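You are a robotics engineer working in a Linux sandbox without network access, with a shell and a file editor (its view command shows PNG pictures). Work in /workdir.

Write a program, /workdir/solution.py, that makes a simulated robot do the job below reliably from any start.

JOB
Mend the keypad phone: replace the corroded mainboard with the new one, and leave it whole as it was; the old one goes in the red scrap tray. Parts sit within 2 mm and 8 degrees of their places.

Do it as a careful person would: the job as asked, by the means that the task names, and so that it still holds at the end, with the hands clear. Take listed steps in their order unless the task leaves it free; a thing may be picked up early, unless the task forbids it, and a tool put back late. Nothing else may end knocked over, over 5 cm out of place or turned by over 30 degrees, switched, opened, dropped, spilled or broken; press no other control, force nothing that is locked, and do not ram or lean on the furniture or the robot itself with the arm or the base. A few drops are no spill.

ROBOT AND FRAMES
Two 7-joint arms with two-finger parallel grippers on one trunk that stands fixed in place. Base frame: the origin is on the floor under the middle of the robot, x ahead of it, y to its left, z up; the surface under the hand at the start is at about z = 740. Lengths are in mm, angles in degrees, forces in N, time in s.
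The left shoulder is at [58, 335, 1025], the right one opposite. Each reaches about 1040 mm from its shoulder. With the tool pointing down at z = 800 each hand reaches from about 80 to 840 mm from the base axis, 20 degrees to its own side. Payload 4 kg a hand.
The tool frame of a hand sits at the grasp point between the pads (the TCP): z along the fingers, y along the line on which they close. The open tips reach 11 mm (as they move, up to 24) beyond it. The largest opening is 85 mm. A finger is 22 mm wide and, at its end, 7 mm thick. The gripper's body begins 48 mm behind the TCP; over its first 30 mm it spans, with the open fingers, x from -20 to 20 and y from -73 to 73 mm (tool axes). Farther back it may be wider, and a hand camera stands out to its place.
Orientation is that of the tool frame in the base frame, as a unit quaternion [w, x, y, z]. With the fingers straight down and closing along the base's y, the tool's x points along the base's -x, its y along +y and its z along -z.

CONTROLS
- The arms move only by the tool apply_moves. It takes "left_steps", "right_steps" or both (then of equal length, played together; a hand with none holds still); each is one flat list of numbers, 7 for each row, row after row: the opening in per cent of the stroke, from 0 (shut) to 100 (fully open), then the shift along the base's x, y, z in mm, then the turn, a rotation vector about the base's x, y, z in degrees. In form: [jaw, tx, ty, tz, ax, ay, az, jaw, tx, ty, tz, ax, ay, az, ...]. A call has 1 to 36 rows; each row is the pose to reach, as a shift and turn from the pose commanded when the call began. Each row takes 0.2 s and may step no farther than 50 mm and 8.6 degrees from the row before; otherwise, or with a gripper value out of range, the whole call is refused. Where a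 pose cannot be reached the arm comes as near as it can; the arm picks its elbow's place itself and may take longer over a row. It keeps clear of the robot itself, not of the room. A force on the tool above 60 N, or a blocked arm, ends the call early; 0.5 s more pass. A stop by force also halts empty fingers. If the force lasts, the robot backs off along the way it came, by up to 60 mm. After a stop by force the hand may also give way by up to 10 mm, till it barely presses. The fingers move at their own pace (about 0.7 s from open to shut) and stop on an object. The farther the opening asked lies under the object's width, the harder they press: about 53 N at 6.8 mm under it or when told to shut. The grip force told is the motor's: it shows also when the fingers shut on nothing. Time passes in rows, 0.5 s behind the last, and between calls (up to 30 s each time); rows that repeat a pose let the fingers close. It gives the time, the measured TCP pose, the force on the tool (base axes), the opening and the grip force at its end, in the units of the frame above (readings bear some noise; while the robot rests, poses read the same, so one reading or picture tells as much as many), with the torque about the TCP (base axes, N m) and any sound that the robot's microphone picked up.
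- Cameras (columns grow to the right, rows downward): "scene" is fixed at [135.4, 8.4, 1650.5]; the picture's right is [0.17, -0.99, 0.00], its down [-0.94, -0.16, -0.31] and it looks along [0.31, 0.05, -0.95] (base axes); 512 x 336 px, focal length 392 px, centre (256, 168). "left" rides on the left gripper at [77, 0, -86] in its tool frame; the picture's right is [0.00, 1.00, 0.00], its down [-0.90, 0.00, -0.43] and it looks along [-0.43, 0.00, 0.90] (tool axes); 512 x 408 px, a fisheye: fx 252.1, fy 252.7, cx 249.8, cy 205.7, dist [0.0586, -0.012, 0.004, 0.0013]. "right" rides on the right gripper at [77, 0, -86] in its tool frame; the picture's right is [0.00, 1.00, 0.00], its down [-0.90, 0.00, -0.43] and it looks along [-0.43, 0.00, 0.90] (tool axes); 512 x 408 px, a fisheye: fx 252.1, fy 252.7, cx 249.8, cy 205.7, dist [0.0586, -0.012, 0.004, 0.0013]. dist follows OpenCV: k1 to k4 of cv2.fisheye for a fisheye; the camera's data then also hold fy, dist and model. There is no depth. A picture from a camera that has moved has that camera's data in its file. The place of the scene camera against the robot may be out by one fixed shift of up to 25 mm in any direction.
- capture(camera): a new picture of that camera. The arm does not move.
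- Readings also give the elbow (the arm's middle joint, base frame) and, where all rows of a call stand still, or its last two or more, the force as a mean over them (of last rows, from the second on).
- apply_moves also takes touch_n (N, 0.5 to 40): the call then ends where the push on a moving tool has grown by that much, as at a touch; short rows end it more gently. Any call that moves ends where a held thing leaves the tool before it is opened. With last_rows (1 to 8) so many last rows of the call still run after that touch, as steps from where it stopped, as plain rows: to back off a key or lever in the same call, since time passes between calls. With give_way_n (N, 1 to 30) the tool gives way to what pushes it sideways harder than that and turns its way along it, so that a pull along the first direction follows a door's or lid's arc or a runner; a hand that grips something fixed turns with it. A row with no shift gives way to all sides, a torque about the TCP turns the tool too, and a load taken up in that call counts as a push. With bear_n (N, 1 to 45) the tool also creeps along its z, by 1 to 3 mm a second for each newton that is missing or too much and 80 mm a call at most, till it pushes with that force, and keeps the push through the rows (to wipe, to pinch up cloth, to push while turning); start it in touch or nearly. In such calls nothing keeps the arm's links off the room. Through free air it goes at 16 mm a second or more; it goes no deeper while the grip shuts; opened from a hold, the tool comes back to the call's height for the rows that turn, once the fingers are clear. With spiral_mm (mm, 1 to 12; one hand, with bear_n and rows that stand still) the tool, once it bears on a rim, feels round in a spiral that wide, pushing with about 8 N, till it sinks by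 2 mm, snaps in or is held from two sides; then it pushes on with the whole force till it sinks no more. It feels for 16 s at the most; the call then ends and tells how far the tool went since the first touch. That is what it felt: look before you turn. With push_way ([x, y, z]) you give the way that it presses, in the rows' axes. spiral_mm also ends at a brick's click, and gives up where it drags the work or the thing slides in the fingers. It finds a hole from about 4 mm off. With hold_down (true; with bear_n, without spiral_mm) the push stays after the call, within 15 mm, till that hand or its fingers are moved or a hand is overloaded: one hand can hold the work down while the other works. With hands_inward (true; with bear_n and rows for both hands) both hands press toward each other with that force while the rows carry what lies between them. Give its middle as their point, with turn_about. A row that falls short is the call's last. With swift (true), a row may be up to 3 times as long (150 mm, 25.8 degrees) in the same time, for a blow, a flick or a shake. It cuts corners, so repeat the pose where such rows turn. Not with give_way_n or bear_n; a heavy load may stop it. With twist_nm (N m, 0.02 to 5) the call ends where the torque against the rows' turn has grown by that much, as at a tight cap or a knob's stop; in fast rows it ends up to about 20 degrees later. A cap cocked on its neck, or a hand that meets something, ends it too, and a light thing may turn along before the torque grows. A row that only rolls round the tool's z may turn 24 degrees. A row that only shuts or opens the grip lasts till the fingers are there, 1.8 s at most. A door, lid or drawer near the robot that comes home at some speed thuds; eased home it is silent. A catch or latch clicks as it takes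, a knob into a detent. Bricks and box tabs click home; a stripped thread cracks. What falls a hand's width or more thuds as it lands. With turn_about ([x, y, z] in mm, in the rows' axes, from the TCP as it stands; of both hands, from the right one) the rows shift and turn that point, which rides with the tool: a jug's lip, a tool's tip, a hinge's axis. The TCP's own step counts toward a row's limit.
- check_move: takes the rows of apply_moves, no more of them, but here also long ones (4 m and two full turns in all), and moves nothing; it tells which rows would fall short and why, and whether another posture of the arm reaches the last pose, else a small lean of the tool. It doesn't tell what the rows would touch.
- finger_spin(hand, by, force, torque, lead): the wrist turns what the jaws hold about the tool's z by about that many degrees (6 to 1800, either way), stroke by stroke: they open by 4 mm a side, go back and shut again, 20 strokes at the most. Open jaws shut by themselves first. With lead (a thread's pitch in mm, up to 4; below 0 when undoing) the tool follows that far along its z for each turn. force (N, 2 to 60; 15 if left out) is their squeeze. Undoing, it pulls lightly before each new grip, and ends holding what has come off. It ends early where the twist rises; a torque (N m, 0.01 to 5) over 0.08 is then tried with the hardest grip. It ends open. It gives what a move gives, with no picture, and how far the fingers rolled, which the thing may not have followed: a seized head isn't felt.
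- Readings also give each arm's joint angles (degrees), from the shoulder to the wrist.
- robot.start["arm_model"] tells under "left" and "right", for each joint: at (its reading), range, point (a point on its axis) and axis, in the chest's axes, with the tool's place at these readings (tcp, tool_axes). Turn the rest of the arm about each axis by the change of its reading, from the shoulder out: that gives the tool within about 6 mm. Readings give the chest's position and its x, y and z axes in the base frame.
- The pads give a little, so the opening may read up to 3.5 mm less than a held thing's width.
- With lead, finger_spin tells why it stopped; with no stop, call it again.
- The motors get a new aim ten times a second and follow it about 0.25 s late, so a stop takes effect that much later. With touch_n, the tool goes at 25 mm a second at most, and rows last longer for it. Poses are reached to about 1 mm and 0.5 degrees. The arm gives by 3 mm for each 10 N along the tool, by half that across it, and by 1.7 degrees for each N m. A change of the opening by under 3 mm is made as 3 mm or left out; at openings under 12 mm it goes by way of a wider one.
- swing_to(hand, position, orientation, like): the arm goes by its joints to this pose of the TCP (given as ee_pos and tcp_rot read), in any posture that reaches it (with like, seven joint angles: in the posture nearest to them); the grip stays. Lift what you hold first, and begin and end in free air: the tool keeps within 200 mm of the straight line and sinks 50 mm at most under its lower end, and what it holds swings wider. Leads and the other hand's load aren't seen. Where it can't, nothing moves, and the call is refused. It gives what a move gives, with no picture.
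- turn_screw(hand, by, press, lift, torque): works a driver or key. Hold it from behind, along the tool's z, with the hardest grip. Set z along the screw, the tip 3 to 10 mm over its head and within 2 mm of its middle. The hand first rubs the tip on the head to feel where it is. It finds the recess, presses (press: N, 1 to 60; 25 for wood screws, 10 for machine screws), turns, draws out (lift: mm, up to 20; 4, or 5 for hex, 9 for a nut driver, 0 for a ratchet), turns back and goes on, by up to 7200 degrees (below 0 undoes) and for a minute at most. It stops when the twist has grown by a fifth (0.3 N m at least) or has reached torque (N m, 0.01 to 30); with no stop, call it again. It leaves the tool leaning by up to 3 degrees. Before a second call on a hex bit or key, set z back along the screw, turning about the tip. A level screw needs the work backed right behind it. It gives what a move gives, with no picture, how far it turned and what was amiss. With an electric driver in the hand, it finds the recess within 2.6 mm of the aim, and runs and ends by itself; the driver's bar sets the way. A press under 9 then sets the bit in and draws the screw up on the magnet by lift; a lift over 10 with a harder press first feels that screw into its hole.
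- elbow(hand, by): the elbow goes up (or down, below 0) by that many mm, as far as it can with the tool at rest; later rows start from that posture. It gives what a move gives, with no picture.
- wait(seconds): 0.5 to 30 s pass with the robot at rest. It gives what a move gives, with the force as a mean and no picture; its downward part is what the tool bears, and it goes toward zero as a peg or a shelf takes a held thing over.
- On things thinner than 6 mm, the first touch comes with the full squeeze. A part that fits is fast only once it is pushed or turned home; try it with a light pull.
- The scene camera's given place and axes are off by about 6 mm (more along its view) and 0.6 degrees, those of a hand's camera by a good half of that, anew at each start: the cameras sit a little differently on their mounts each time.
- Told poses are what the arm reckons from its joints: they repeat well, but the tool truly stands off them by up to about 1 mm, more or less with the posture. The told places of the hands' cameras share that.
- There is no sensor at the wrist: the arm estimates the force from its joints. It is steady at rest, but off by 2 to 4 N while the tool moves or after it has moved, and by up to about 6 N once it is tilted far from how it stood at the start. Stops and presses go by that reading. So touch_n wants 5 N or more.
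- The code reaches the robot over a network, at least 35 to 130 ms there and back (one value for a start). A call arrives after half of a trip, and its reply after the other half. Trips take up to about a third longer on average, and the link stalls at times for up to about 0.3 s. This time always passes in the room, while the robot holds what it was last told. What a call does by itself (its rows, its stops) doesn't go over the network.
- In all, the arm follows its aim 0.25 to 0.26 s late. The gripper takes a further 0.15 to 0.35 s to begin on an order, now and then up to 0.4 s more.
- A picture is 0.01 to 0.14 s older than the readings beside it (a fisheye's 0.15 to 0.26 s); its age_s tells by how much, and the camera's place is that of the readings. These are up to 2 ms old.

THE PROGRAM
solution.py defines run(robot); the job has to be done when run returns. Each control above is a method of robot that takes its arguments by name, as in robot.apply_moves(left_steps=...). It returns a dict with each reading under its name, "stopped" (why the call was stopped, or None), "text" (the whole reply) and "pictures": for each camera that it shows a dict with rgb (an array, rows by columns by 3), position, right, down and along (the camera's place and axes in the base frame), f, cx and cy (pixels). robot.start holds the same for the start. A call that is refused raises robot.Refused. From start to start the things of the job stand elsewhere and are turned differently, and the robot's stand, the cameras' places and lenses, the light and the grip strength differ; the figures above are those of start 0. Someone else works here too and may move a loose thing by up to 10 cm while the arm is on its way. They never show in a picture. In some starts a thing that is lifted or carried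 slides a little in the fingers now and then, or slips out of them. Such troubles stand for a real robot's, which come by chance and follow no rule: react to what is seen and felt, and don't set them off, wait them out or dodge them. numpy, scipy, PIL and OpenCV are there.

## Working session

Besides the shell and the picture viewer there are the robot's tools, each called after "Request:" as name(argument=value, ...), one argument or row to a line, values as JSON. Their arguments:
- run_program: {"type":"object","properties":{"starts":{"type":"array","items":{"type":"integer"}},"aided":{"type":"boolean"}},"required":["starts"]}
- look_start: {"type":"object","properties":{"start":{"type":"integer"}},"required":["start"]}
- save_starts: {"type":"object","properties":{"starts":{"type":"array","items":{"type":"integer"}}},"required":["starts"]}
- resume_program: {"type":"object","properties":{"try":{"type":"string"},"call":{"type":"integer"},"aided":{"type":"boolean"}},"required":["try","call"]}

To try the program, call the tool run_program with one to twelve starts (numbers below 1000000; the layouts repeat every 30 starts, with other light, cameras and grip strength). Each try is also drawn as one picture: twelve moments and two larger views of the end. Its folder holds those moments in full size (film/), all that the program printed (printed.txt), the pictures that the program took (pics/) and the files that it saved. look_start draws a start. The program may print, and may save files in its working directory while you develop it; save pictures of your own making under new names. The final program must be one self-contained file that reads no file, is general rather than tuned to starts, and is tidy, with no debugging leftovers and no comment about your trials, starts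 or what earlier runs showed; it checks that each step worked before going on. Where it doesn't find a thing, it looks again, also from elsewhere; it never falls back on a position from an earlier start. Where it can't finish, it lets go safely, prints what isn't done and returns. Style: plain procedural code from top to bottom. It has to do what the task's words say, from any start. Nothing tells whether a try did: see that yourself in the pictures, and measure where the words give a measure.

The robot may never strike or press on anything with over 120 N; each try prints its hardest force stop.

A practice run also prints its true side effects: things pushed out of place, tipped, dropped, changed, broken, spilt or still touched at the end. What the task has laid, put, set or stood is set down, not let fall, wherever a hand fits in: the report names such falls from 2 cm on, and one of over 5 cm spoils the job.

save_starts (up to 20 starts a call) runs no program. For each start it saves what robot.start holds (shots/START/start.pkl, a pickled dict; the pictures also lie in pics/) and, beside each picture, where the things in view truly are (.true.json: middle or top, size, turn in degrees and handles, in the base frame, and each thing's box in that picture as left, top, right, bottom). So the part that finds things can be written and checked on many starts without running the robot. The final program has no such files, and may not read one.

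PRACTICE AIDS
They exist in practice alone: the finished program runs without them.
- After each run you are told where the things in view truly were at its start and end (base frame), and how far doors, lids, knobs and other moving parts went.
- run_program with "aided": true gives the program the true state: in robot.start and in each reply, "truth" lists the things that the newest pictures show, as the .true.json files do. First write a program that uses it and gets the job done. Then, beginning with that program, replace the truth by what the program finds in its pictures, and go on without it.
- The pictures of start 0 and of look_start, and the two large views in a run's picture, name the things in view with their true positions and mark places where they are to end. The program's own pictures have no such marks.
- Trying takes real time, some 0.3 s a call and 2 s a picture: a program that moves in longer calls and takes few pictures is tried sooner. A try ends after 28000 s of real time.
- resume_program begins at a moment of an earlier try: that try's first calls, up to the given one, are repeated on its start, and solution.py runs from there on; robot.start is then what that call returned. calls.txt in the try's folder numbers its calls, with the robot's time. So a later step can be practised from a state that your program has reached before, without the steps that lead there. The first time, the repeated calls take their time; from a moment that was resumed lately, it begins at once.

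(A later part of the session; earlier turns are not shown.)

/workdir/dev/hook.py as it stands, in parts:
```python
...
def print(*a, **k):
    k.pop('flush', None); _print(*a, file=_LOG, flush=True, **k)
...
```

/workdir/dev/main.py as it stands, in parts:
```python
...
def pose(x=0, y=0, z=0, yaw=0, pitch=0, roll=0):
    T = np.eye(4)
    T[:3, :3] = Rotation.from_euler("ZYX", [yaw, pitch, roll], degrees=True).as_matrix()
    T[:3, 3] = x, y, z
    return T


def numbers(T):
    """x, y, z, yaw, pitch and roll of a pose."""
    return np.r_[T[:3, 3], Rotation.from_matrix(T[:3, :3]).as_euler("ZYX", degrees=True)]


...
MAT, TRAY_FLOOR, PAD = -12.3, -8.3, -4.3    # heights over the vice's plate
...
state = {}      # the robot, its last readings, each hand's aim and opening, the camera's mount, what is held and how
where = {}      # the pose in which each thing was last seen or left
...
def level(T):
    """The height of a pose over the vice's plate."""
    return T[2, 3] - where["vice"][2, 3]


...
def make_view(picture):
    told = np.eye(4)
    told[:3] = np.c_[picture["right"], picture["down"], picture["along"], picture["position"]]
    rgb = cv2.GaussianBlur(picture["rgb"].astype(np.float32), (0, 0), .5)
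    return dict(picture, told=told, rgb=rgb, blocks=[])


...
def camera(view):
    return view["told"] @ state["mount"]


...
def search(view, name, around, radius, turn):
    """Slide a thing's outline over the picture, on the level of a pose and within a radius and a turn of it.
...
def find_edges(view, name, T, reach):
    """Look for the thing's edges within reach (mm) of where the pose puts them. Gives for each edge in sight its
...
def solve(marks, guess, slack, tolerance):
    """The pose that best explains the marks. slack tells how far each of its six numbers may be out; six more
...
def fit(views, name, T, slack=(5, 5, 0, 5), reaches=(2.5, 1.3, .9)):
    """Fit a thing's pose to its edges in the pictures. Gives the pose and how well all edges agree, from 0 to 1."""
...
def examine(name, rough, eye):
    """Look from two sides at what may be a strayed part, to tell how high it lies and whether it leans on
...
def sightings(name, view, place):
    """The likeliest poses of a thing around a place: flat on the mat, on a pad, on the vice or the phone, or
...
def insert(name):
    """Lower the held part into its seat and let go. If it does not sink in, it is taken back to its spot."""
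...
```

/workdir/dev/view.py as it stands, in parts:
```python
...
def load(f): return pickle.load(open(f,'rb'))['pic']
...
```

View /tmp/r.png

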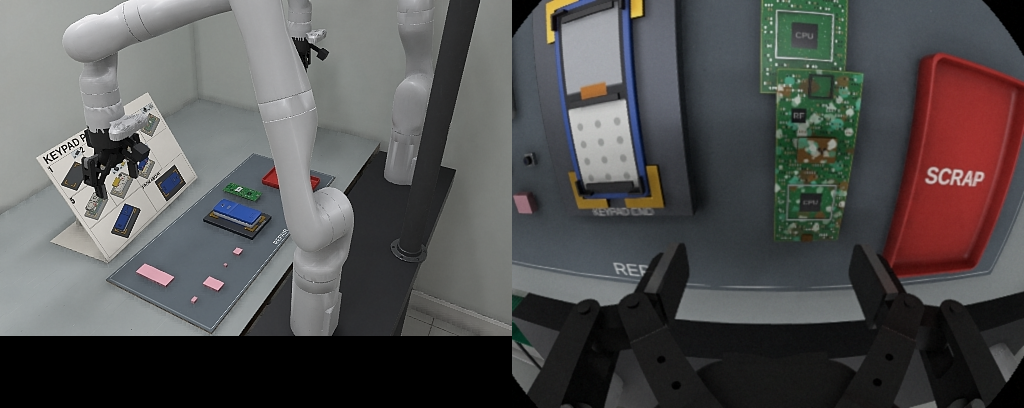

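```bash
cd /workdir; cat runs/043_start103/printed.txt | head -3 | cut -c1-80; grep -n capture runs/043_start103/calls.txt | awk '{printf "%s:%s ", $1,$2}' | cut -c380-760; echo; ls runs/043_start103/pics | grep left.png | sed -n 30,46p | tr '\n' ' '; cat > /tmp/a.py <<'E'
import glob,cv2,numpy as np
F=sorted(glob.glob('runs/043_start103/pics/*left.png'))[35:43]
ims=[cv2.putText(cv2.resize(cv2.imread(f),None,fx=.5,fy=.5,interpolation=cv2.INTER_AREA),f[-12:-9],(100,195),0,.5,(0,255,255),1) for f in F]
cv2.imwrite('/tmp/r.png',np.vstack([np.hstack(ims[:4]),np.hstack(ims[4:])]))
E
python /tmp/a.py
```

```text
Searching for the old board.
The old board: something is in the fingers' way.
Searching for the old board.
294.2 195:195:296.4 208:208:320.1 210:210:321.9 212:212:323.4 214:214:325.0 225:225:343.6 230:230:348.8 232:232:350.4 234:234:356.0 236:236:357.8 238:238:362.9 242:242:367.0 244:244:372.1 246:246:373.5 248:248:378.2 252:252:382.6 254:254:387.7 256:256:389.2 258:258:393.4 262:262:397.6 264:264:402.8 266:266:404.2 268:268:408.3 272:272:412.5 274:274:417.5 276:276:419.1 278:278:423

224_left.png 226_left.png 229_left.png 231_left.png 245_left.png 247_left.png 249_left.png 251_left.png 263_left.png 269_left.png 271_left.png 273_left.png 275_left.png 277_left.png 282_left.png 284_left.png 286_left.png 
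```

View /tmp/r.png

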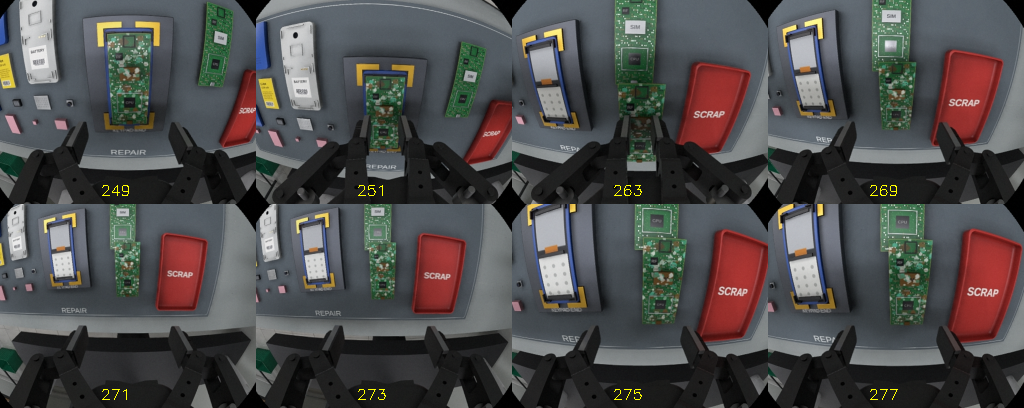

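```bash
cd /workdir; cat > /tmp/a.py <<'E'
import glob,cv2,json,numpy as np
ims=[]
for r,V in (('559',(433,170)),('775',(482,168)),('661',(382,170))):
    F=sorted(glob.glob(f'runs/043_start{r}/pics/*left.png'))
    P=np.array([json.load(open(f[:-4]+'.json'))['position'] for f in F])
    d=P-[V[0]+27+65,V[1],758+15+5.5+135]
    idx=[i for i in range(len(F)) if np.abs(d[i]).max()<9 and i>30]
    print(r,[F[i][-12:-9] for i in idx])
    for i in (idx[:2] if r!='661' else [idx[0],idx[0]+2,idx[0]+3,idx[-1]]):
        a=cv2.imread(F[i])[140:270,185:315]
        ims.append(cv2.putText(cv2.resize(a,None,fx=2,fy=2,interpolation=cv2.INTER_CUBIC),r+' '+F[i][-12:-9],(3,15),0,.5,(0,0,255),1))
ims+=[ims[0]*0]*(8-len(ims))
cv2.imwrite('/tmp/r.png',np.vstack([np.hstack(ims[:4]),np.hstack(ims[4:])]))
E
python /tmp/a.py
```

```text
559 ['464']
775 ['478']
661 ['290', '640']
```

View /tmp/r.png

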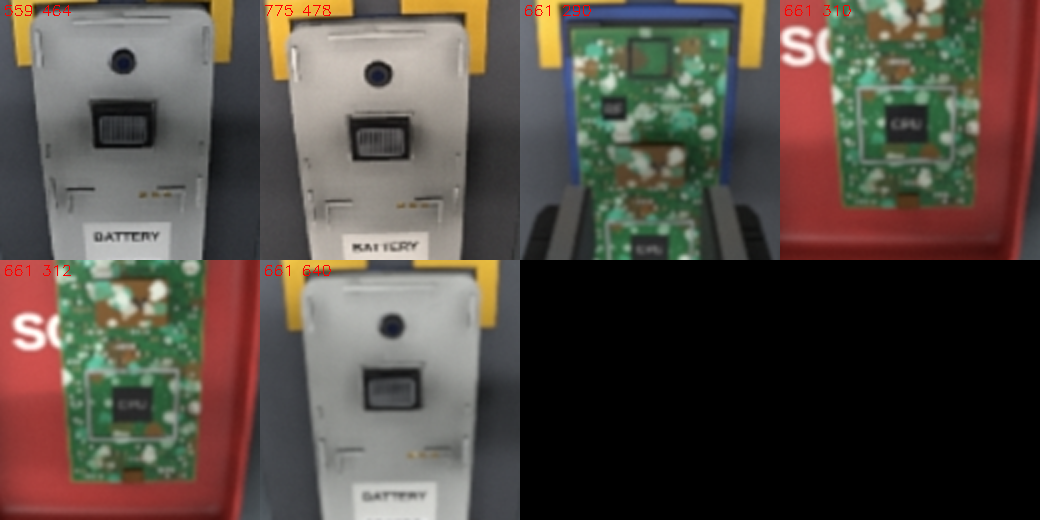

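```bash
cd /workdir; cat > /tmp/a.py <<'E'
import glob,cv2,json,numpy as np
ims=[]
for r,V in (('559',(430,165)),('775',(480,165)),('661',(380,165))):
    F=sorted(glob.glob(f'runs/043_start{r}/pics/*left.png'))
    P=np.array([json.load(open(f[:-4]+'.json'))['position'] for f in F])
    d=P-[V[0]-32+65,V[1]+198,758-12.3+5.5+135]
    idx=[i for i in range(len(F)) if np.abs(d[i]).max()<9 and i>35]
    print(r,[F[i][-12:-9] for i in idx])
    for i in ([idx[0]] if r!='661' else [idx[0],idx[0]+3]):
        a=cv2.imread(F[i])[60:320,50:450]
        ims.append(cv2.putText(a.copy(),r+' '+F[i][-12:-9],(3,15),0,.5,(0,0,255),1))
cv2.imwrite('/tmp/r.png',np.vstack([np.hstack(ims[:2]),np.hstack(ims[2:])]))
E
python /tmp/a.py
```

```text
559 ['417', '440']
775 ['429', '433', '453']
661 ['501', '618']
```

View /tmp/r.png

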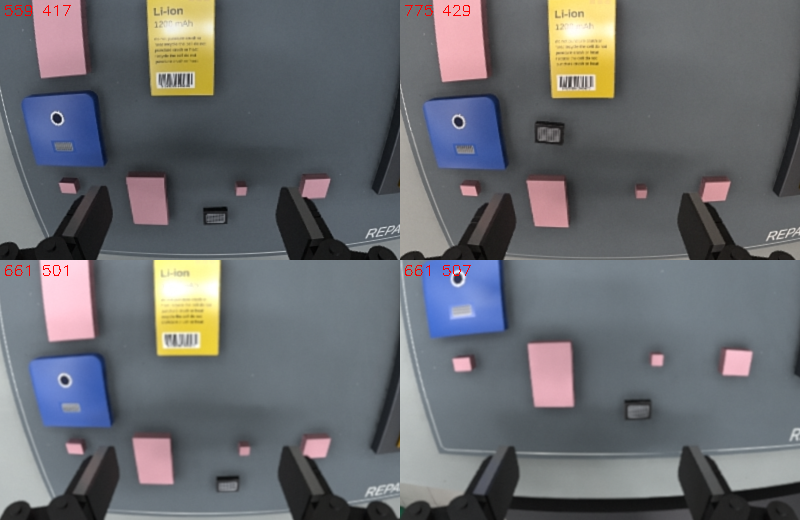

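```bash
cd /workdir; cat > /tmp/b.py <<'E'
import sys,json; sys.path.insert(0,'dev')
from off import *
def pv(f):
    j=json.load(open(f[:-4]+'.json')); j['rgb']=cv2.imread(f)[...,::-1]; return make_view(j)
def cal(run,V):
    F=sorted(glob.glob(run+'/pics/*left.png')); vs=[pv(f) for f in F[1:6]]; state['mount']=np.eye(4); marks=[]
    for v in vs:
        T=search(v,'phone',V,45,10)[0][1]; T,q=fit([v],'phone',T,(5,5,10,3),(4,2,1))
        if q>.5: marks+=find_edges(v,'phone',T,1.5)
    T[2,3]=758; T=solve(marks,T,(10,10,0,3,0,0,5,5,8,1,1,1),5)
    T,q=fit(vs,'vice',T,(5,5,0,2,0,0,3,3,3,.5,.5,.5)); where['vice']=T; return F,q
if __name__=='__main__':
    F,q=cal('runs/043_start661',pose(380,165,758)); print(q,numbers(state['mount']))
    i=[k for k,f in enumerate(F) if '501_' in f][0]
    place=where['vice']@pose(-32,198,MAT)
    for k in (1,4):
        v=pv(F[i+k]); B=sightings('ringer',v,place); it=iter([pv(F[i+k+1]),pv(F[i+k+2])]); main.view_from=lambda *a:next(it)
        print(examine('ringer',B[0],camera(v)[:3,3]),numbers(B[0]),numbers(where['ringer']),level(where['ringer'])); place=where['ringer']
E
python /tmp/b.py; awk '$1>=442 && $1<=470 {printf "%s %s %s; ", $1,$2,$4}' runs/043_start661/calls.txt
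```

```text
1.0 [-0.08 -0.46 -4.23  0.07  0.36  0.04]
True [281.31 342.81 753.7    0.1    0.     0.  ] [274.67 341.83 745.12   1.77   0.     0.  ] -12.882391978310011
True [278.13 341.08 753.7    1.77   0.     0.  ] [273.64 342.   743.74   1.63   0.     0.  ] -14.264717222269837
442 663.4 apply_moves; 443 664.6 apply_moves; 444 665.7 apply_moves; 445 666.9 apply_moves; 446 668.0 apply_moves; 447 669.2 apply_moves; 448 670.3 apply_moves; 449 671.9 apply_moves; 450 673.8 apply_moves; 451 673.9 capture; 452 675.3 apply_moves; 453 675.4 capture; 454 678.7 apply_moves; 455 678.8 capture; 456 681.9 apply_moves; 457 682.0 capture; 458 688.0 apply_moves; 459 689.5 apply_moves; 460 690.5 apply_moves; 461 692.3 apply_moves; 462 692.4 capture; 463 695.3 apply_moves; 464 695.4 capture; 465 696.3 apply_moves; 466 696.4 capture; 467 704.4 apply_moves; 468 705.9 apply_moves; 469 706.9 apply_moves; 470 710.2 apply_moves; 
```

```bash
cd /workdir; wc -l dev/main.py; sed -n 1,300p dev/main.py
```

```text
889 dev/main.py
"""Replace the corroded mainboard of the keypad phone that lies in the vice.

The left hand handles every part and measures it with its own camera; the right hand holds the vice down while
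parts are unclipped. Poses are 4 x 4 matrices (mm). A part's origin is the middle of its foot and the
vice's is the middle of its plate; their x runs from the keypad end to the camera end of the phone.
"""
from contextlib import suppress

import cv2
import numpy as np
from numpy.linalg import inv, norm
from scipy.optimize import least_squares
from scipy.spatial.transform import Rotation


class Mishap(Exception):
    """A step went wrong; it is begun again with a fresh look."""


class GiveUp(Exception):
    """The job cannot be carried on."""


# ---------------------------------------------------------------------------------------------------- geometry

def pose(x=0, y=0, z=0, yaw=0, pitch=0, roll=0):
    T = np.eye(4)
    T[:3, :3] = Rotation.from_euler("ZYX", [yaw, pitch, roll], degrees=True).as_matrix()
    T[:3, 3] = x, y, z
    return T


def numbers(T):
    """x, y, z, yaw, pitch and roll of a pose."""
    return np.r_[T[:3, 3], Rotation.from_matrix(T[:3, :3]).as_euler("ZYX", degrees=True)]


def apply(T, points):
    return np.asarray(points) @ T[:3, :3].T + T[:3, 3]


def edge(a, b, z, near_z):
    """Points along an edge that has the thing on its left: x, y, z, outward normal, and the height at which
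    the edge shows when its side faces the camera (NaN where it is of no use then)."""
    a, b = np.array(a, float), np.array(b, float)
    count = max(5, int(norm(b - a) / 2))
    out = np.array([b[1] - a[1], a[0] - b[0], 0]) / norm(b - a)
    return np.c_[np.linspace(a, b, count), np.tile([z, *out, near_z], (count, 1))]


def outline(length, width, z, corner, near_z=None):
    x, y, near_z = length / 2, width / 2, z if near_z is None else near_z
    return [edge((x, corner - y), (x, y - corner), z, near_z), edge((x - corner, y), (corner - x, y), z, near_z),
            edge((-x, y - corner), (-x, corner - y), z, near_z), edge((corner - x, -y), (x - corner, -y), z, near_z)]


# ------------------------------------------------------------------------------------------------------ things

# Colour weights under which a thing is brighter than what lies around it.
BLUE, YELLOW, GREEN, RED = (-.5, -.5, 1), (.5, .5, -1), (-.5, 1, -.5), (1, -.5, -.5)
PALE, DARK = (0, .3, .7), (-.33, -.33, -.33)

PLATE = 758                             # height of the vice's plate, until it has been felt
MAT, TRAY_FLOOR, PAD = -12.3, -8.3, -4.3    # heights over the vice's plate
CARRY = 29                              # height of a carried part's foot over the plate


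def thing(size, hue, corner, ahead=40, near_z=None, **more):
    return {"size": size, "hue": hue, "ahead": ahead, "edges": outline(*size, corner, near_z),
            "grip": (0, size[1], 0), "top": (0, size[2]), **more}


# ahead: how far beyond a thing the camera stands for a view that has contrast but no glare;
# least: the lowest score that counts for a part which has look-alikes;
# seat: what a part sits in, with its x and z there; spot: where it waits on the mat, out of the later parts' way;
# grip: x and width of the place where it is held, and z of the surface beside that place;
# tips: height of the fingertips over that surface; top: x and z of the point at which it is felt and pressed;
# for a part that clips in, hold_at: x at which the vice is held down, and pulls: the most steps of about 3 N.
# A board is too thin to be pinched off a flat surface, so it is held by its SIM holder.
BOARD = dict(seat=("vice", 0, 7.4), grip=(11, 22, 1.6), tips=.2, top=(11, 5.1))
THINGS = {
    "battery cover": thing((73.8, 54, 8), BLUE, 8, ahead=20, seat=("mid frame", -25.4, 10), tips=1.8,
                           spot=(105, 215), hold_at=40, pulls=8),
    "camera cover": thing((49.8, 54, 8), BLUE, 8, ahead=8, seat=("mid frame", 37.1, 10), tips=1.8,
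                          spot=(-25, 285), hold_at=70, pulls=8),
    "battery": thing((56, 36, 6), YELLOW, 2, ahead=50, seat=("mid frame", -26, 10), tips=1.5, spot=(25, 205)),
    "ringer": thing((13, 18, 5.5), DARK, 1.5, ahead=65, near_z=0, seat=("mid frame", 27, 10), tips=1.5,
                    spot=(-32, 198), least=.55),
    "mid frame": thing((124, 54, 10), PALE, 8, seat=("vice", 0, 5), tips=3, spot=(62, 125), hold_at=40,
                       pulls=4, top=(-12, 10)),
    "shield lid": thing((24, 28, 3.6), PALE, 1.5, ahead=22, seat=("new board", -24, 1.6), tips=.2, spot=(-32, 140),
                        least=.68),
    "small camera": thing((10, 10, 3.7), PALE, 1, ahead=16, seat=("new board", 47, 1.6), tips=.9, spot=(-32, 90),
                          top=(0, 8), least=.68),
    "old board": thing((112, 46, 1.6), GREEN, 3, **BOARD),
    "new board": thing((112, 46, 1.6), GREEN, 3, **BOARD),
    "tray": thing((156, 96, 18), RED, 10, ahead=50),
    "phone": thing((123.6, 54, 23.2), BLUE, 8, near_z=np.nan),
    "vice": thing((138.6, 68.9, 3), YELLOW, 0, ahead=50),
}
# The small camera's black barrel, the ringer's pale grille, and the outer edges of the vice's four yellow jaws.
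THINGS["small camera"]["edges"] += [rows * [1, 1, 1, -1, -1, 1, 1] for rows in outline(7, 7, 8, 2.3, 3.7)]
THINGS["ringer"]["edges"] += [rows * [1, 1, 1, -1, -1, 1, 1] for rows in outline(9, 14, 5.5, 1.5)]
THINGS["vice"]["edges"] = [edge(a, b, 3, 2.3) * [sx, sy, 1, sx, sy, 1, 1] for sx in (1, -1) for sy in (1, -1)
                           for a, b in (((69.3, 9.5), (69.3, 32.5)), ((67.5, 34.45), (44.5, 34.45)))]
# Lettering on the vice runs into the frame's edge at the keypad end.
del THINGS["mid frame"]["edges"][2]

TAKE_APART = ["battery cover", "camera cover", "battery", "ringer", "mid frame", "shield lid", "small camera"]
BUILD_UP = ["new board", "small camera", "shield lid", "mid frame", "ringer", "battery", "camera cover",
            "battery cover"]

state = {}      # the robot, its last readings, each hand's aim and opening, the camera's mount, what is held and how
where = {}      # the pose in which each thing was last seen or left
spots = {}      # where each part is laid down while it is out of the phone
astray = {}     # for each part that has dropped or was moved, how often the fingers have missed it since


def level(T):
    """The height of a pose over the vice's plate."""
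    return T[2, 3] - where["vice"][2, 3]


def on_vice(name):
    return level(where[name]) > -1


def in_phone(name):
    return level(where[name]) > 3 and abs(numbers(inv(where["vice"]) @ where[name])[1]) < 4


def leans(T):
    return T[2, 2] < np.cos(np.radians(1))


def covers(name, T):
    """Whether a place lies within the outline of a thing."""
    return (np.abs(apply(inv(where[name]), T[:3, 3]))[:2] < np.array(THINGS[name]["size"][:2]) / 2).all()


def seat_pose(name):
    parent, x, z = THINGS[name]["seat"]
    return where[parent] @ pose(x, 0, z)


def lies_at(name, goal, distance, turn):
    miss = numbers(inv(goal) @ where[name])
    return norm(miss[:3]) < distance and abs(miss[3]) < turn


# -------------------------------------------------------------------------------------------------------- arms

FINGERS_DOWN = pose(roll=180)           # the hand camera is then on the far side, looking back
CAMERA_OUT, CAMERA_UP = 77, 86
STROKE = 85
PLAY = 7.5                              # how much wider than a part the fingers open


def tip_reach(opening):
    """How far the fingertips stand beyond the TCP; they move on an arc."""
    return np.sqrt(57.15 ** 2 - (opening / 2 - 5) ** 2) - 32.8 + opening / 110


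def tool(hand="left"):
    T = pose(*state["readings"][hand + "_ee_pos"])
    T[:3, :3] = Rotation.from_quat(np.roll(state["readings"][hand + "_tcp_rot"], -1)).as_matrix()
    return T


def opening():
    return state["readings"]["left_opening"]


def tip_height():
    return tool()[2, 3] - tip_reach(opening())


def gripping():
    return state["readings"]["left_grip_force"] > 4 and abs(opening() - state["width"]) < 2


def heard(sound):
    return any(line.startswith("heard") and sound in line for line in state["readings"]["text"].splitlines())


def play(hand, steps, **options):
    """Run rows of shift and turn with the hand's present opening. Tells whether the call was stopped."""
    rows = np.c_[np.full(len(steps), min(100, state[hand + " jaw"] / STROKE * 100)), steps]
    state["readings"] = state["robot"].apply_moves(**{hand + "_steps": rows.ravel().tolist()}, **options)
    if state["held"] and not gripping():
        name, state["held"], state["left aim"] = state["held"], None, tool()
        where[name] = tool() @ inv(state["grip"])
        x, y, _, yaw = numbers(inv(where["vice"]) @ where[name])[:4]
        where[name] = where["vice"] @ pose(x, y, MAT, yaw)
        astray[name] = 0
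        raise Mishap("it slipped out of the fingers")
    return bool(state["readings"]["stopped"])


def move(goal, hand="left", jaw=None, step=40, rest=1, **options):
    """Go straight to a pose. Tells whether the hand got there without being stopped."""
    aim = state[hand + " aim"]
    if jaw is not None:
        state[hand + " jaw"] = jaw
    way = np.r_[goal[:3, 3] - aim[:3, 3], Rotation.from_matrix(goal[:3, :3] @ aim[:3, :3].T).as_rotvec(degrees=True)]
    count = int(max(norm(way[:3]) / step, norm(way[3:]) / 8)) + 1
    share = np.r_[np.arange(1, count + 1) / count, np.ones(rest)]
    for first in range(0, len(share), 36):
        stopped = play(hand, np.outer(share[first:first + 36] - min(first / count, 1), way), **options)
        if stopped:
            break
    # The joints stick a little, so only half of a small miss is taken for a lasting offset.
    now = tool(hand)
    arrived = not stopped and norm(now[:3, 3] - goal[:3, 3]) < 3
    state[hand + " aim"] = pose(*(now[:3, 3] - goal[:3, 3]) / 2) @ goal if arrived else now
    return arrived


def settle(goal):
    """Go to a pose close by and correct what is left over."""
    for _ in range(4):
        move(goal, step=10)
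        miss = np.abs(tool()[:3, 3] - goal[:3, 3])
        if miss[:2].max() < .55 and miss[2] < .25:
            break


def nudge(up):
    """Shift the left hand's aim up or down; in contact the arm's springiness turns that into a force."""
    count = int(abs(up) / 2) + 1
    stopped = play("left", np.outer(np.r_[1:count + 1, count] / count, [0, 0, up, 0, 0, 0]))
    state["left aim"] = tool() if stopped else pose(z=up) @ state["left aim"]


def feel_down(depth):
    """Advance the left hand slowly along its fingers. Tells whether it touched something."""
    move(state["left aim"] @ pose(z=depth), step=1, touch_n=6)
    return bool(state["readings"]["stopped"])


def wiggle(radius):
    """Circle outward and back, so that a part which bears on the rim of its seat drops in."""
    radii = radius * np.r_[np.linspace(.6, 1, 8), np.ones(8), np.linspace(1, 0, 8), 0]
    angles = np.arange(len(radii)) * np.pi / 4
    play("left", np.c_[radii * np.cos(angles), radii * np.sin(angles), np.zeros((len(radii), 4))])


def set_fingers(width):
    state["left jaw"] = width
    play("left", np.zeros((4, 6)))


def clear_height(width):
    """The height of the TCP at which the fingers, and what they hold, pass over everything on the mat."""
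    return where["vice"][2, 3] + CARRY + (state["grip"][2, 3] if state["held"] else 8 + tip_reach(width))


def rise():
    short = clear_height(opening()) - state["left aim"][2, 3]
    if short > 2:
        move(pose(z=short) @ state["left aim"], step=8, rest=0)


def travel(goal, jaw=None):
    """Go up, across and down to a pose and come to rest there. Tells whether the hand got there."""
    rise()
    if goal[1, 3] < where["vice"][1, 3] - 40:
        station_right("away")
    above = pose(z=max(0, clear_height(state["left jaw"] if jaw is None else jaw) - goal[2, 3])) @ goal
    arrived = move(above, jaw=jaw, step=25 if state["held"] else 45, rest=2)
    if arrived and above[2, 3] > goal[2, 3]:
        arrived = move(goal, step=4, rest=2, touch_n=8)
    return arrived


def holding_pose(x):
    """The right hand leaning away from the left, a corner of its shut fingertips on the vice's plate."""
    return where["vice"] @ pose(x, -46, yaw=105, pitch=-55, roll=180) @ pose(11, 0, -tip_reach(0))


def station_right(station):
    """Swing the right hand to where it is "ready" to hold the vice, or "away" from the left hand's work."""
    if station == state["station"]:
        return
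    if station == "ready":
        goal, posture = pose(0, -130, 110) @ holding_pose(10), [5, 40, 0, 105, -60, 68, 143]
    else:
        goal, posture = pose(*where["vice"][:3, 3] + [20, -430, 240], pitch=180), [0, 15, 0, 98, 0, 68, 172]
    turn = np.roll(Rotation.from_matrix(goal[:3, :3]).as_quat(), 1)
    state["readings"] = state["robot"].swing_to(hand="right", position=goal[:3, 3].tolist(),
                                                orientation=turn.tolist(), like=posture)
    state["right aim"], state["station"] = tool("right"), station


def hold_vice(x):
    station_right("ready")
    goal = holding_pose(x)
    move(pose(0, -35, 25) @ goal, "right", jaw=0)
    move(pose(z=3) @ goal, "right", step=15)
    play("right", np.zeros((8, 6)), bear_n=25, push_way=[0, .1, -1], hold_down=True)
```

```bash
cd /workdir; sed -n 300,600p dev/main.py
```

```text
    play("right", np.zeros((8, 6)), bear_n=25, push_way=[0, .1, -1], hold_down=True)
    state["right aim"] = tool("right")


def let_vice_go():
    move(pose(0, -10, 20) @ tool("right"), "right", step=10)
    move(pose(0, -110, 110) @ holding_pose(10), "right")


# ------------------------------------------------------------------------------------------------------ vision

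def make_view(picture):
    told = np.eye(4)
    told[:3] = np.c_[picture["right"], picture["down"], picture["along"], picture["position"]]
    rgb = cv2.GaussianBlur(picture["rgb"].astype(np.float32), (0, 0), .5)
    return dict(picture, told=told, rgb=rgb, blocks=[])


def box(T, size, margin):
    half = np.array(size[:2]) / 2 + margin
    return T, np.r_[-half, 0], np.r_[half, size[2] + margin]


def take_view():
    """A picture of the left camera, with boxes round the fingers and the palm, which hide part of it."""
    view = make_view(state["robot"].capture(camera="left")["pictures"]["left"])
    gap, end = opening() / 2, tip_reach(opening()) + 1
    view["blocks"] = [(tool(), (-13, gap, -60), (13, gap + 12, end)), (tool(), (-13, -gap - 12, -60), (13, -gap, end)),
                      (tool(), (-20, gap, -60), (20, 75, -10)), (tool(), (-20, -75, -60), (20, -gap, -10)),
                      (tool(), (-40, -75, -100), (40, 75, -42))]
    if state["held"]:
        view["blocks"].append(box(tool() @ inv(state["grip"]), THINGS[state["held"]]["size"], 3))
    return view


def camera(view):
    return view["told"] @ state["mount"]


def project(view, points):
    x, y, z = np.moveaxis(apply(inv(camera(view)), points), -1, 0)
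    if view.get("model") == "fisheye":
        radius = np.hypot(x, y) + 1e-9
        angle = np.arctan2(radius, z)
        scale = angle * np.polyval([*view["dist"][::-1], 1], angle ** 2) / radius
    else:
        scale = 1 / z
    return np.stack([view["cx"] + view["f"] * scale * x, view["cy"] + view.get("fy", view["f"]) * scale * y], -1)


def shade(view, points, hue):
    u, v = np.moveaxis(project(view, points).astype(np.float32), -1, 0)
    return cv2.remap(view["rgb"], u, v, cv2.INTER_CUBIC, borderMode=cv2.BORDER_REPLICATE) @ np.float32(hue)


def in_sight(view, points, blocks=()):
    u, v = np.moveaxis(project(view, points), -1, 0)
    rows, columns = view["rgb"].shape[:2]
    clear = (u > 3) & (u < columns - 4) & (v > 3) & (v < rows - 4) & (np.hypot(u - view["cx"], v - view["cy"]) < 258)
    for T, low, high in [*view["blocks"], *blocks]:
        start = apply(inv(T), points)
        way = apply(inv(T), camera(view)[:3, 3]) - start + 1e-9
        a, b = (low - start) / way, (high - start) / way
        clear &= np.maximum(np.minimum(a, b).max(-1), 0) >= np.minimum(np.maximum(a, b).min(-1), 1)
    return clear


def pixel_size(view, T):
    return norm(camera(view)[:3, 3] - T[:3, 3]) / view["f"]


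def edge_height(rows, eye):
    """The height at which an edge shows to a camera at a place given in the thing's own frame."""
    ray = eye - rows[0, :3]
    return rows[0, 6] if ray @ rows[0, 3:6] > .05 * ray[2] else rows[0, 2]


def search(view, name, around, radius, turn):
    """Slide a thing's outline over the picture, on the level of a pose and within a radius and a turn of it.
    Gives the best few (score, pose), the score running from 0 to 1."""
    model = THINGS[name]
    length, width, top = model["size"]
    cell = max(pixel_size(view, around), length / 80)
    inner = int(radius / cell)
    half = inner + int((np.hypot(length, width) / 2 + top) / cell) + 4
    axis = np.arange(-half, half + 1) * cell
    points = apply(around, np.stack(np.broadcast_arrays(axis[None, :], axis[:, None], top), -1))
    layers = np.dstack([shade(view, points, model["hue"]), in_sight(view, points)]).astype(np.float32)
    stride = min(8, 200 / length)
    best, yaws = np.zeros((2, 2 * inner + 1, 2 * inner + 1), np.float32)
    for yaw in np.arange(-int(turn / stride), int(turn / stride) + 1) * stride:
        turned = cv2.warpAffine(layers, cv2.getRotationMatrix2D((half, half), yaw, 1), layers.shape[:2])
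        slope = [cv2.Sobel(turned[..., 0], cv2.CV_32F, 1 - k, k) / 4 for k in (0, 1)]
        power = slope[0] ** 2 + slope[1] ** 2 + 25
        eye = apply(inv(around @ pose(yaw=yaw)), camera(view)[:3, 3])
        sides = []
        for rows in model["edges"]:
            fall = np.maximum(0, -float(rows[0, 3]) * slope[0] - float(rows[0, 4]) * slope[1])
            match = np.where(turned[..., 1] > .99, fall ** 2 / power, .35)
            below = np.nan_to_num(top - edge_height(rows, eye))
            parallax = below * np.clip((eye[:2] - rows[:, :2]) / eye[2], -1, 1)
            corners = np.rint((rows[:, :2] + parallax) / cell).astype(int) + half - inner
            sides.append(np.mean([match[y:y + len(best), x:x + len(best)] for x, y in corners], 0))
        score = cv2.warpAffine(np.mean(sides, 0) - np.std(sides, 0) / 2,
                               cv2.getRotationMatrix2D((inner, inner), -yaw, 1), best.shape)
        yaws[score > best] = yaw
        best = np.maximum(best, score)
    found = []
    for _ in range(3):
        _, score, _, (x, y) = cv2.minMaxLoc(best)
        found.append((score, around @ pose((x - inner) * cell, (y - inner) * cell, yaw=yaws[y, x])))
        cv2.circle(best, (x, y), int(width / cell), 0, -1)
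    return found


def find_edges(view, name, T, reach):
    """Look for the thing's edges within reach (mm) of where the pose puts them. Gives for each edge in sight its
    points, the pixels where they show, the direction across the edge there, and whether they do show."""
    model = THINGS[name]
    blocks = [box(T, THINGS["phone"]["size"], .3)] if name == "vice" else []
    offsets = np.arange(-reach, reach + .01, .05)
    marks = []
    for rows in model["edges"]:
        points, out = rows[:, :3].copy(), T[:3, :3] @ rows[0, 3:6]
        points[:, 2] = edge_height(rows, apply(inv(T), camera(view)[:3, 3]))
        if np.isnan(points[0, 2]):
            continue
        points = points[in_sight(view, apply(T, points) + [[out], [-out / 2]], blocks).all(0)]
        if len(points) < 4:
            continue
        lines = apply(T, points)[:, None] + offsets[:, None] * out
        span = .6 * pixel_size(view, T) * out
        fall = shade(view, lines - span, model["hue"]) - shade(view, lines + span, model["hue"])
        fall = cv2.blur(fall, (5, 3), borderType=cv2.BORDER_REPLICATE)
        peak = np.argmax(fall * (1 - .3 * (offsets / reach) ** 2), 1)
        at = lines[np.arange(len(peak)), peak]
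        pixels = project(view, at)
        across = (project(view, at + np.cross(T[:3, 2], out)) - pixels)[:, ::-1] * [1, -1]
        shows = (fall.max(1) > 3) & (peak > 0) & (peak < len(offsets) - 1)
        marks.append((view, points, pixels, across / norm(across, axis=1)[:, None], shows))
    return marks


def misfits(marks, T):
    return [((project(view, apply(T, points)) - pixels) * across).sum(1) * shows
            for view, points, pixels, across, shows in marks]


def solve(marks, guess, slack, tolerance):
    """The pose that best explains the marks. slack tells how far each of its six numbers may be out; six more
    let the camera's mount be corrected too."""
    slack, mount = np.pad(np.array(slack, float), (0, 12 - len(slack))), state["mount"]

    def adopt(values):
        change = slack.copy()
        change[slack > 0] *= values
        state["mount"] = mount @ pose(*change[6:])
        return guess @ pose(*change[:6])

    return adopt(least_squares(lambda values: np.concatenate(misfits(marks, adopt(values)) + [values]),
                               np.zeros(np.count_nonzero(slack)), loss="cauchy", f_scale=tolerance, max_nfev=20).x)


def fit(views, name, T, slack=(5, 5, 0, 5), reaches=(2.5, 1.3, .9)):
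    """Fit a thing's pose to its edges in the pictures. Gives the pose and how well all edges agree, from 0 to 1."""
    for reach in reaches:
        marks = [mark for view in views for mark in find_edges(view, name, T, reach)]
        if len(marks) < 3:
            return T, 0
        T = solve(marks, T, slack, reach / 2)
    shares = [np.mean((np.abs(misfit - np.clip(np.median(misfit), -.6, .6)) < .8) & mark[4])
              for misfit, mark in zip(misfits(marks, T), marks)]
    return T, np.mean(shares) - np.std(shares)


# ------------------------------------------------------------------------------------------------ finding things

def survey():
    """Find the phone, the new board and the tray roughly, with the right arm out of the way for a second look."""
    wanted = (("vice", "phone", 0), ("new board", "new board", PAD), ("tray", "tray", MAT))
    for eye in ("scene", "scene", "left", "scene"):
        view = make_view(state["robot"].capture(camera=eye)["pictures"][eye])
        for name, model, height in wanted:
            if name not in where:
                score, T = search(view, model, pose(430, 0, PLATE + height), 330, 20)[0]
                if score > .65:
                    where[name] = T
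        if "vice" in where:
            station_right("away")
        if len(where) == len(wanted):
            return
    raise GiveUp("the phone, the new board or the tray was not found")


def calibrate():
    """Measure the vice and the left camera's true place on the hand together, from views all round the phone.
    This also turns the hand to its working posture. The plate's height is then taken by touch."""
    way = 1 if state["readings"]["left_joint angles"][6] > 0 else -1
    views = []
    for x, z, yaw in ((0, 132, 180), (0, 132, -90 * way), (0, 132, 0), (-55, 200, 0), (-30, 77, 0)):
        move(where["vice"] @ pose(x, 0, z, yaw) @ FINGERS_DOWN, jaw=STROKE, rest=2)
        views.append(take_view())
    marks = []
    for view in views:
        T = search(view, "phone", where["vice"], 60, 20)[0][1]
        T, quality = fit([view], "phone", T, (5, 5, 10, 3), (4, 2, 1))
        if quality > .5:
            marks += find_edges(view, "phone", T, 1.5)
    if len(marks) < 9:
        raise GiveUp("the phone was not found")
    T[2, 3] = where["vice"][2, 3]
    T = solve(marks, T, (10, 10, 0, 3, 0, 0, 5, 5, 8, 1, 1, 1), 5)
    slack = (5, 5, 0, 2, 0, 0, 3, 3, 3, .5, .5, .5)
    where["vice"], quality = fit(views, "vice", T, slack)
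    if quality < .5:
        raise GiveUp("the vice was not found")
    if not travel(where["vice"] @ pose(z=8 + tip_reach(78)) @ FINGERS_DOWN, 78) or not feel_down(16):
        raise GiveUp("the vice's plate was not felt")
    where["vice"][2, 3] = tip_height()
    where["vice"], _ = fit(views, "vice", where["vice"], slack)


def view_from(name, T, higher=0):
    """Take a picture of the place T from where the thing shows best."""
    model = THINGS[name]
    x, y, z = apply(T, (0, 0, model["size"][2] + 135 + higher)) + [model["ahead"] - CAMERA_OUT, 0, -CAMERA_UP]
    jaw = None if state["held"] else STROKE
    travel(pose(x, y, max(z, clear_height(STROKE))) @ FINGERS_DOWN, jaw)
    return take_view()


def note(name, T):
    """Keep a thing's new pose; what rides on the vice goes along with it."""
    if name == "vice":
        shift = T @ inv(where["vice"])
        where.update({other: shift @ where[other] for other in where if on_vice(other)})
    where[name] = T


def has_right_face(name, view, T):
    """Tell a thing from others of its outline: only the old board has brown patches, and the green board shows
    through the fence in which the lid sits."""
    length, width, top = THINGS[name]["size"]
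    grid = np.meshgrid(np.arange(4 - length / 2, length / 2 - 4), np.arange(3 - width / 2, width / 2 - 3), top)
    points = apply(T, np.concatenate(grid, -1))
    brightness = shade(view, points, (1, 1, 1)) + 1
    if "board" in name:
        brown = cv2.blur(shade(view, points, (1, -1, 0)) / brightness, (3, 3))
        return (np.percentile(brown, 99) > .04) == (name == "old board")
    return name != "shield lid" or np.percentile(shade(view, points, GREEN) / brightness, 80) < .05


def look(name, around):
    """Look closely at one place. Tells whether the thing lies there."""
    view = view_from(name, around)
    score, rough = search(view, name, around, 6 if level(around) > 1 else 15, 15)[0]
    T, quality = fit([view], name, rough)
    found = score > THINGS[name].get("least", .4) and quality > (.2 if score > .85 and name == "shield lid" else .55)
    if found and has_right_face(name, view, T):
        note(name, T)
        return True
    return False


def examine(name, rough, eye):
    """Look from two sides at what may be a strayed part, to tell how high it lies and whether it leans on
    something. eye is the place from which it was spotted. Tells whether it is the part."""
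    views = [view_from(name, rough @ pose(0, side)) for side in (-25, 25)]
    ray = rough[:3, 3] - eye
    results = []
    for height in np.arange(MAT - 4, 26, 4):
        guess = pose(*ray * (height - level(rough)) / ray[2]) @ rough
        results += [fit(views, name, guess, (5, 5, 4, 5, 10, 10), (4, 2.5, 1.3, .9)),
                    fit(views, name, pose(*numbers(guess)[:4]), (5, 5, 2, 5))]
    T, quality = max(results, key=lambda result: result[1] - .15 * leans(result[0]))
    score = max(search(view, name, T, 3, 0)[0][0] for view in views)
    if quality < .45 or score < THINGS[name].get("least", .75) or T[2, 2] < .65:
        return False
    if not has_right_face(name, views[0], T):
        return False
    where[name] = T
    astray.setdefault(name, 0)
    return True


def sightings(name, view, place):
    """The likeliest poses of a thing around a place: flat on the mat, on a pad, on the vice or the phone, or
    leaning on the vice's side."""
    is_part = "seat" in THINGS[name]
    found = []
    for height in [MAT, PAD, 0, 9, 16, 23] if is_part else [level(place)]:
        found += search(view, name, pose(z=height - level(place)) @ place, 120, 45 if name == "small camera" else 70)
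    x, y = numbers(inv(where["vice"]) @ place)[:2]
    if is_part:
        found = [(score, T) for score, T in found if (level(T) > -1) == covers("vice", T)]
        for roll in (14, 23, 32, 42) if abs(y) < 130 else ():
            slope = where["vice"] @ pose(x, np.sign(y) * 48, roll=-np.sign(y) * roll)
            found += [(score, T) for score, T in search(view, name, slope, 50, 25) if MAT < level(T) < 24]
    best = []
    for score, T in sorted(found, key=lambda candidate: -candidate[0]):
        if score > .45 and sum(norm((T - other)[:2, 3]) < 15 for other in best) < 2:
```

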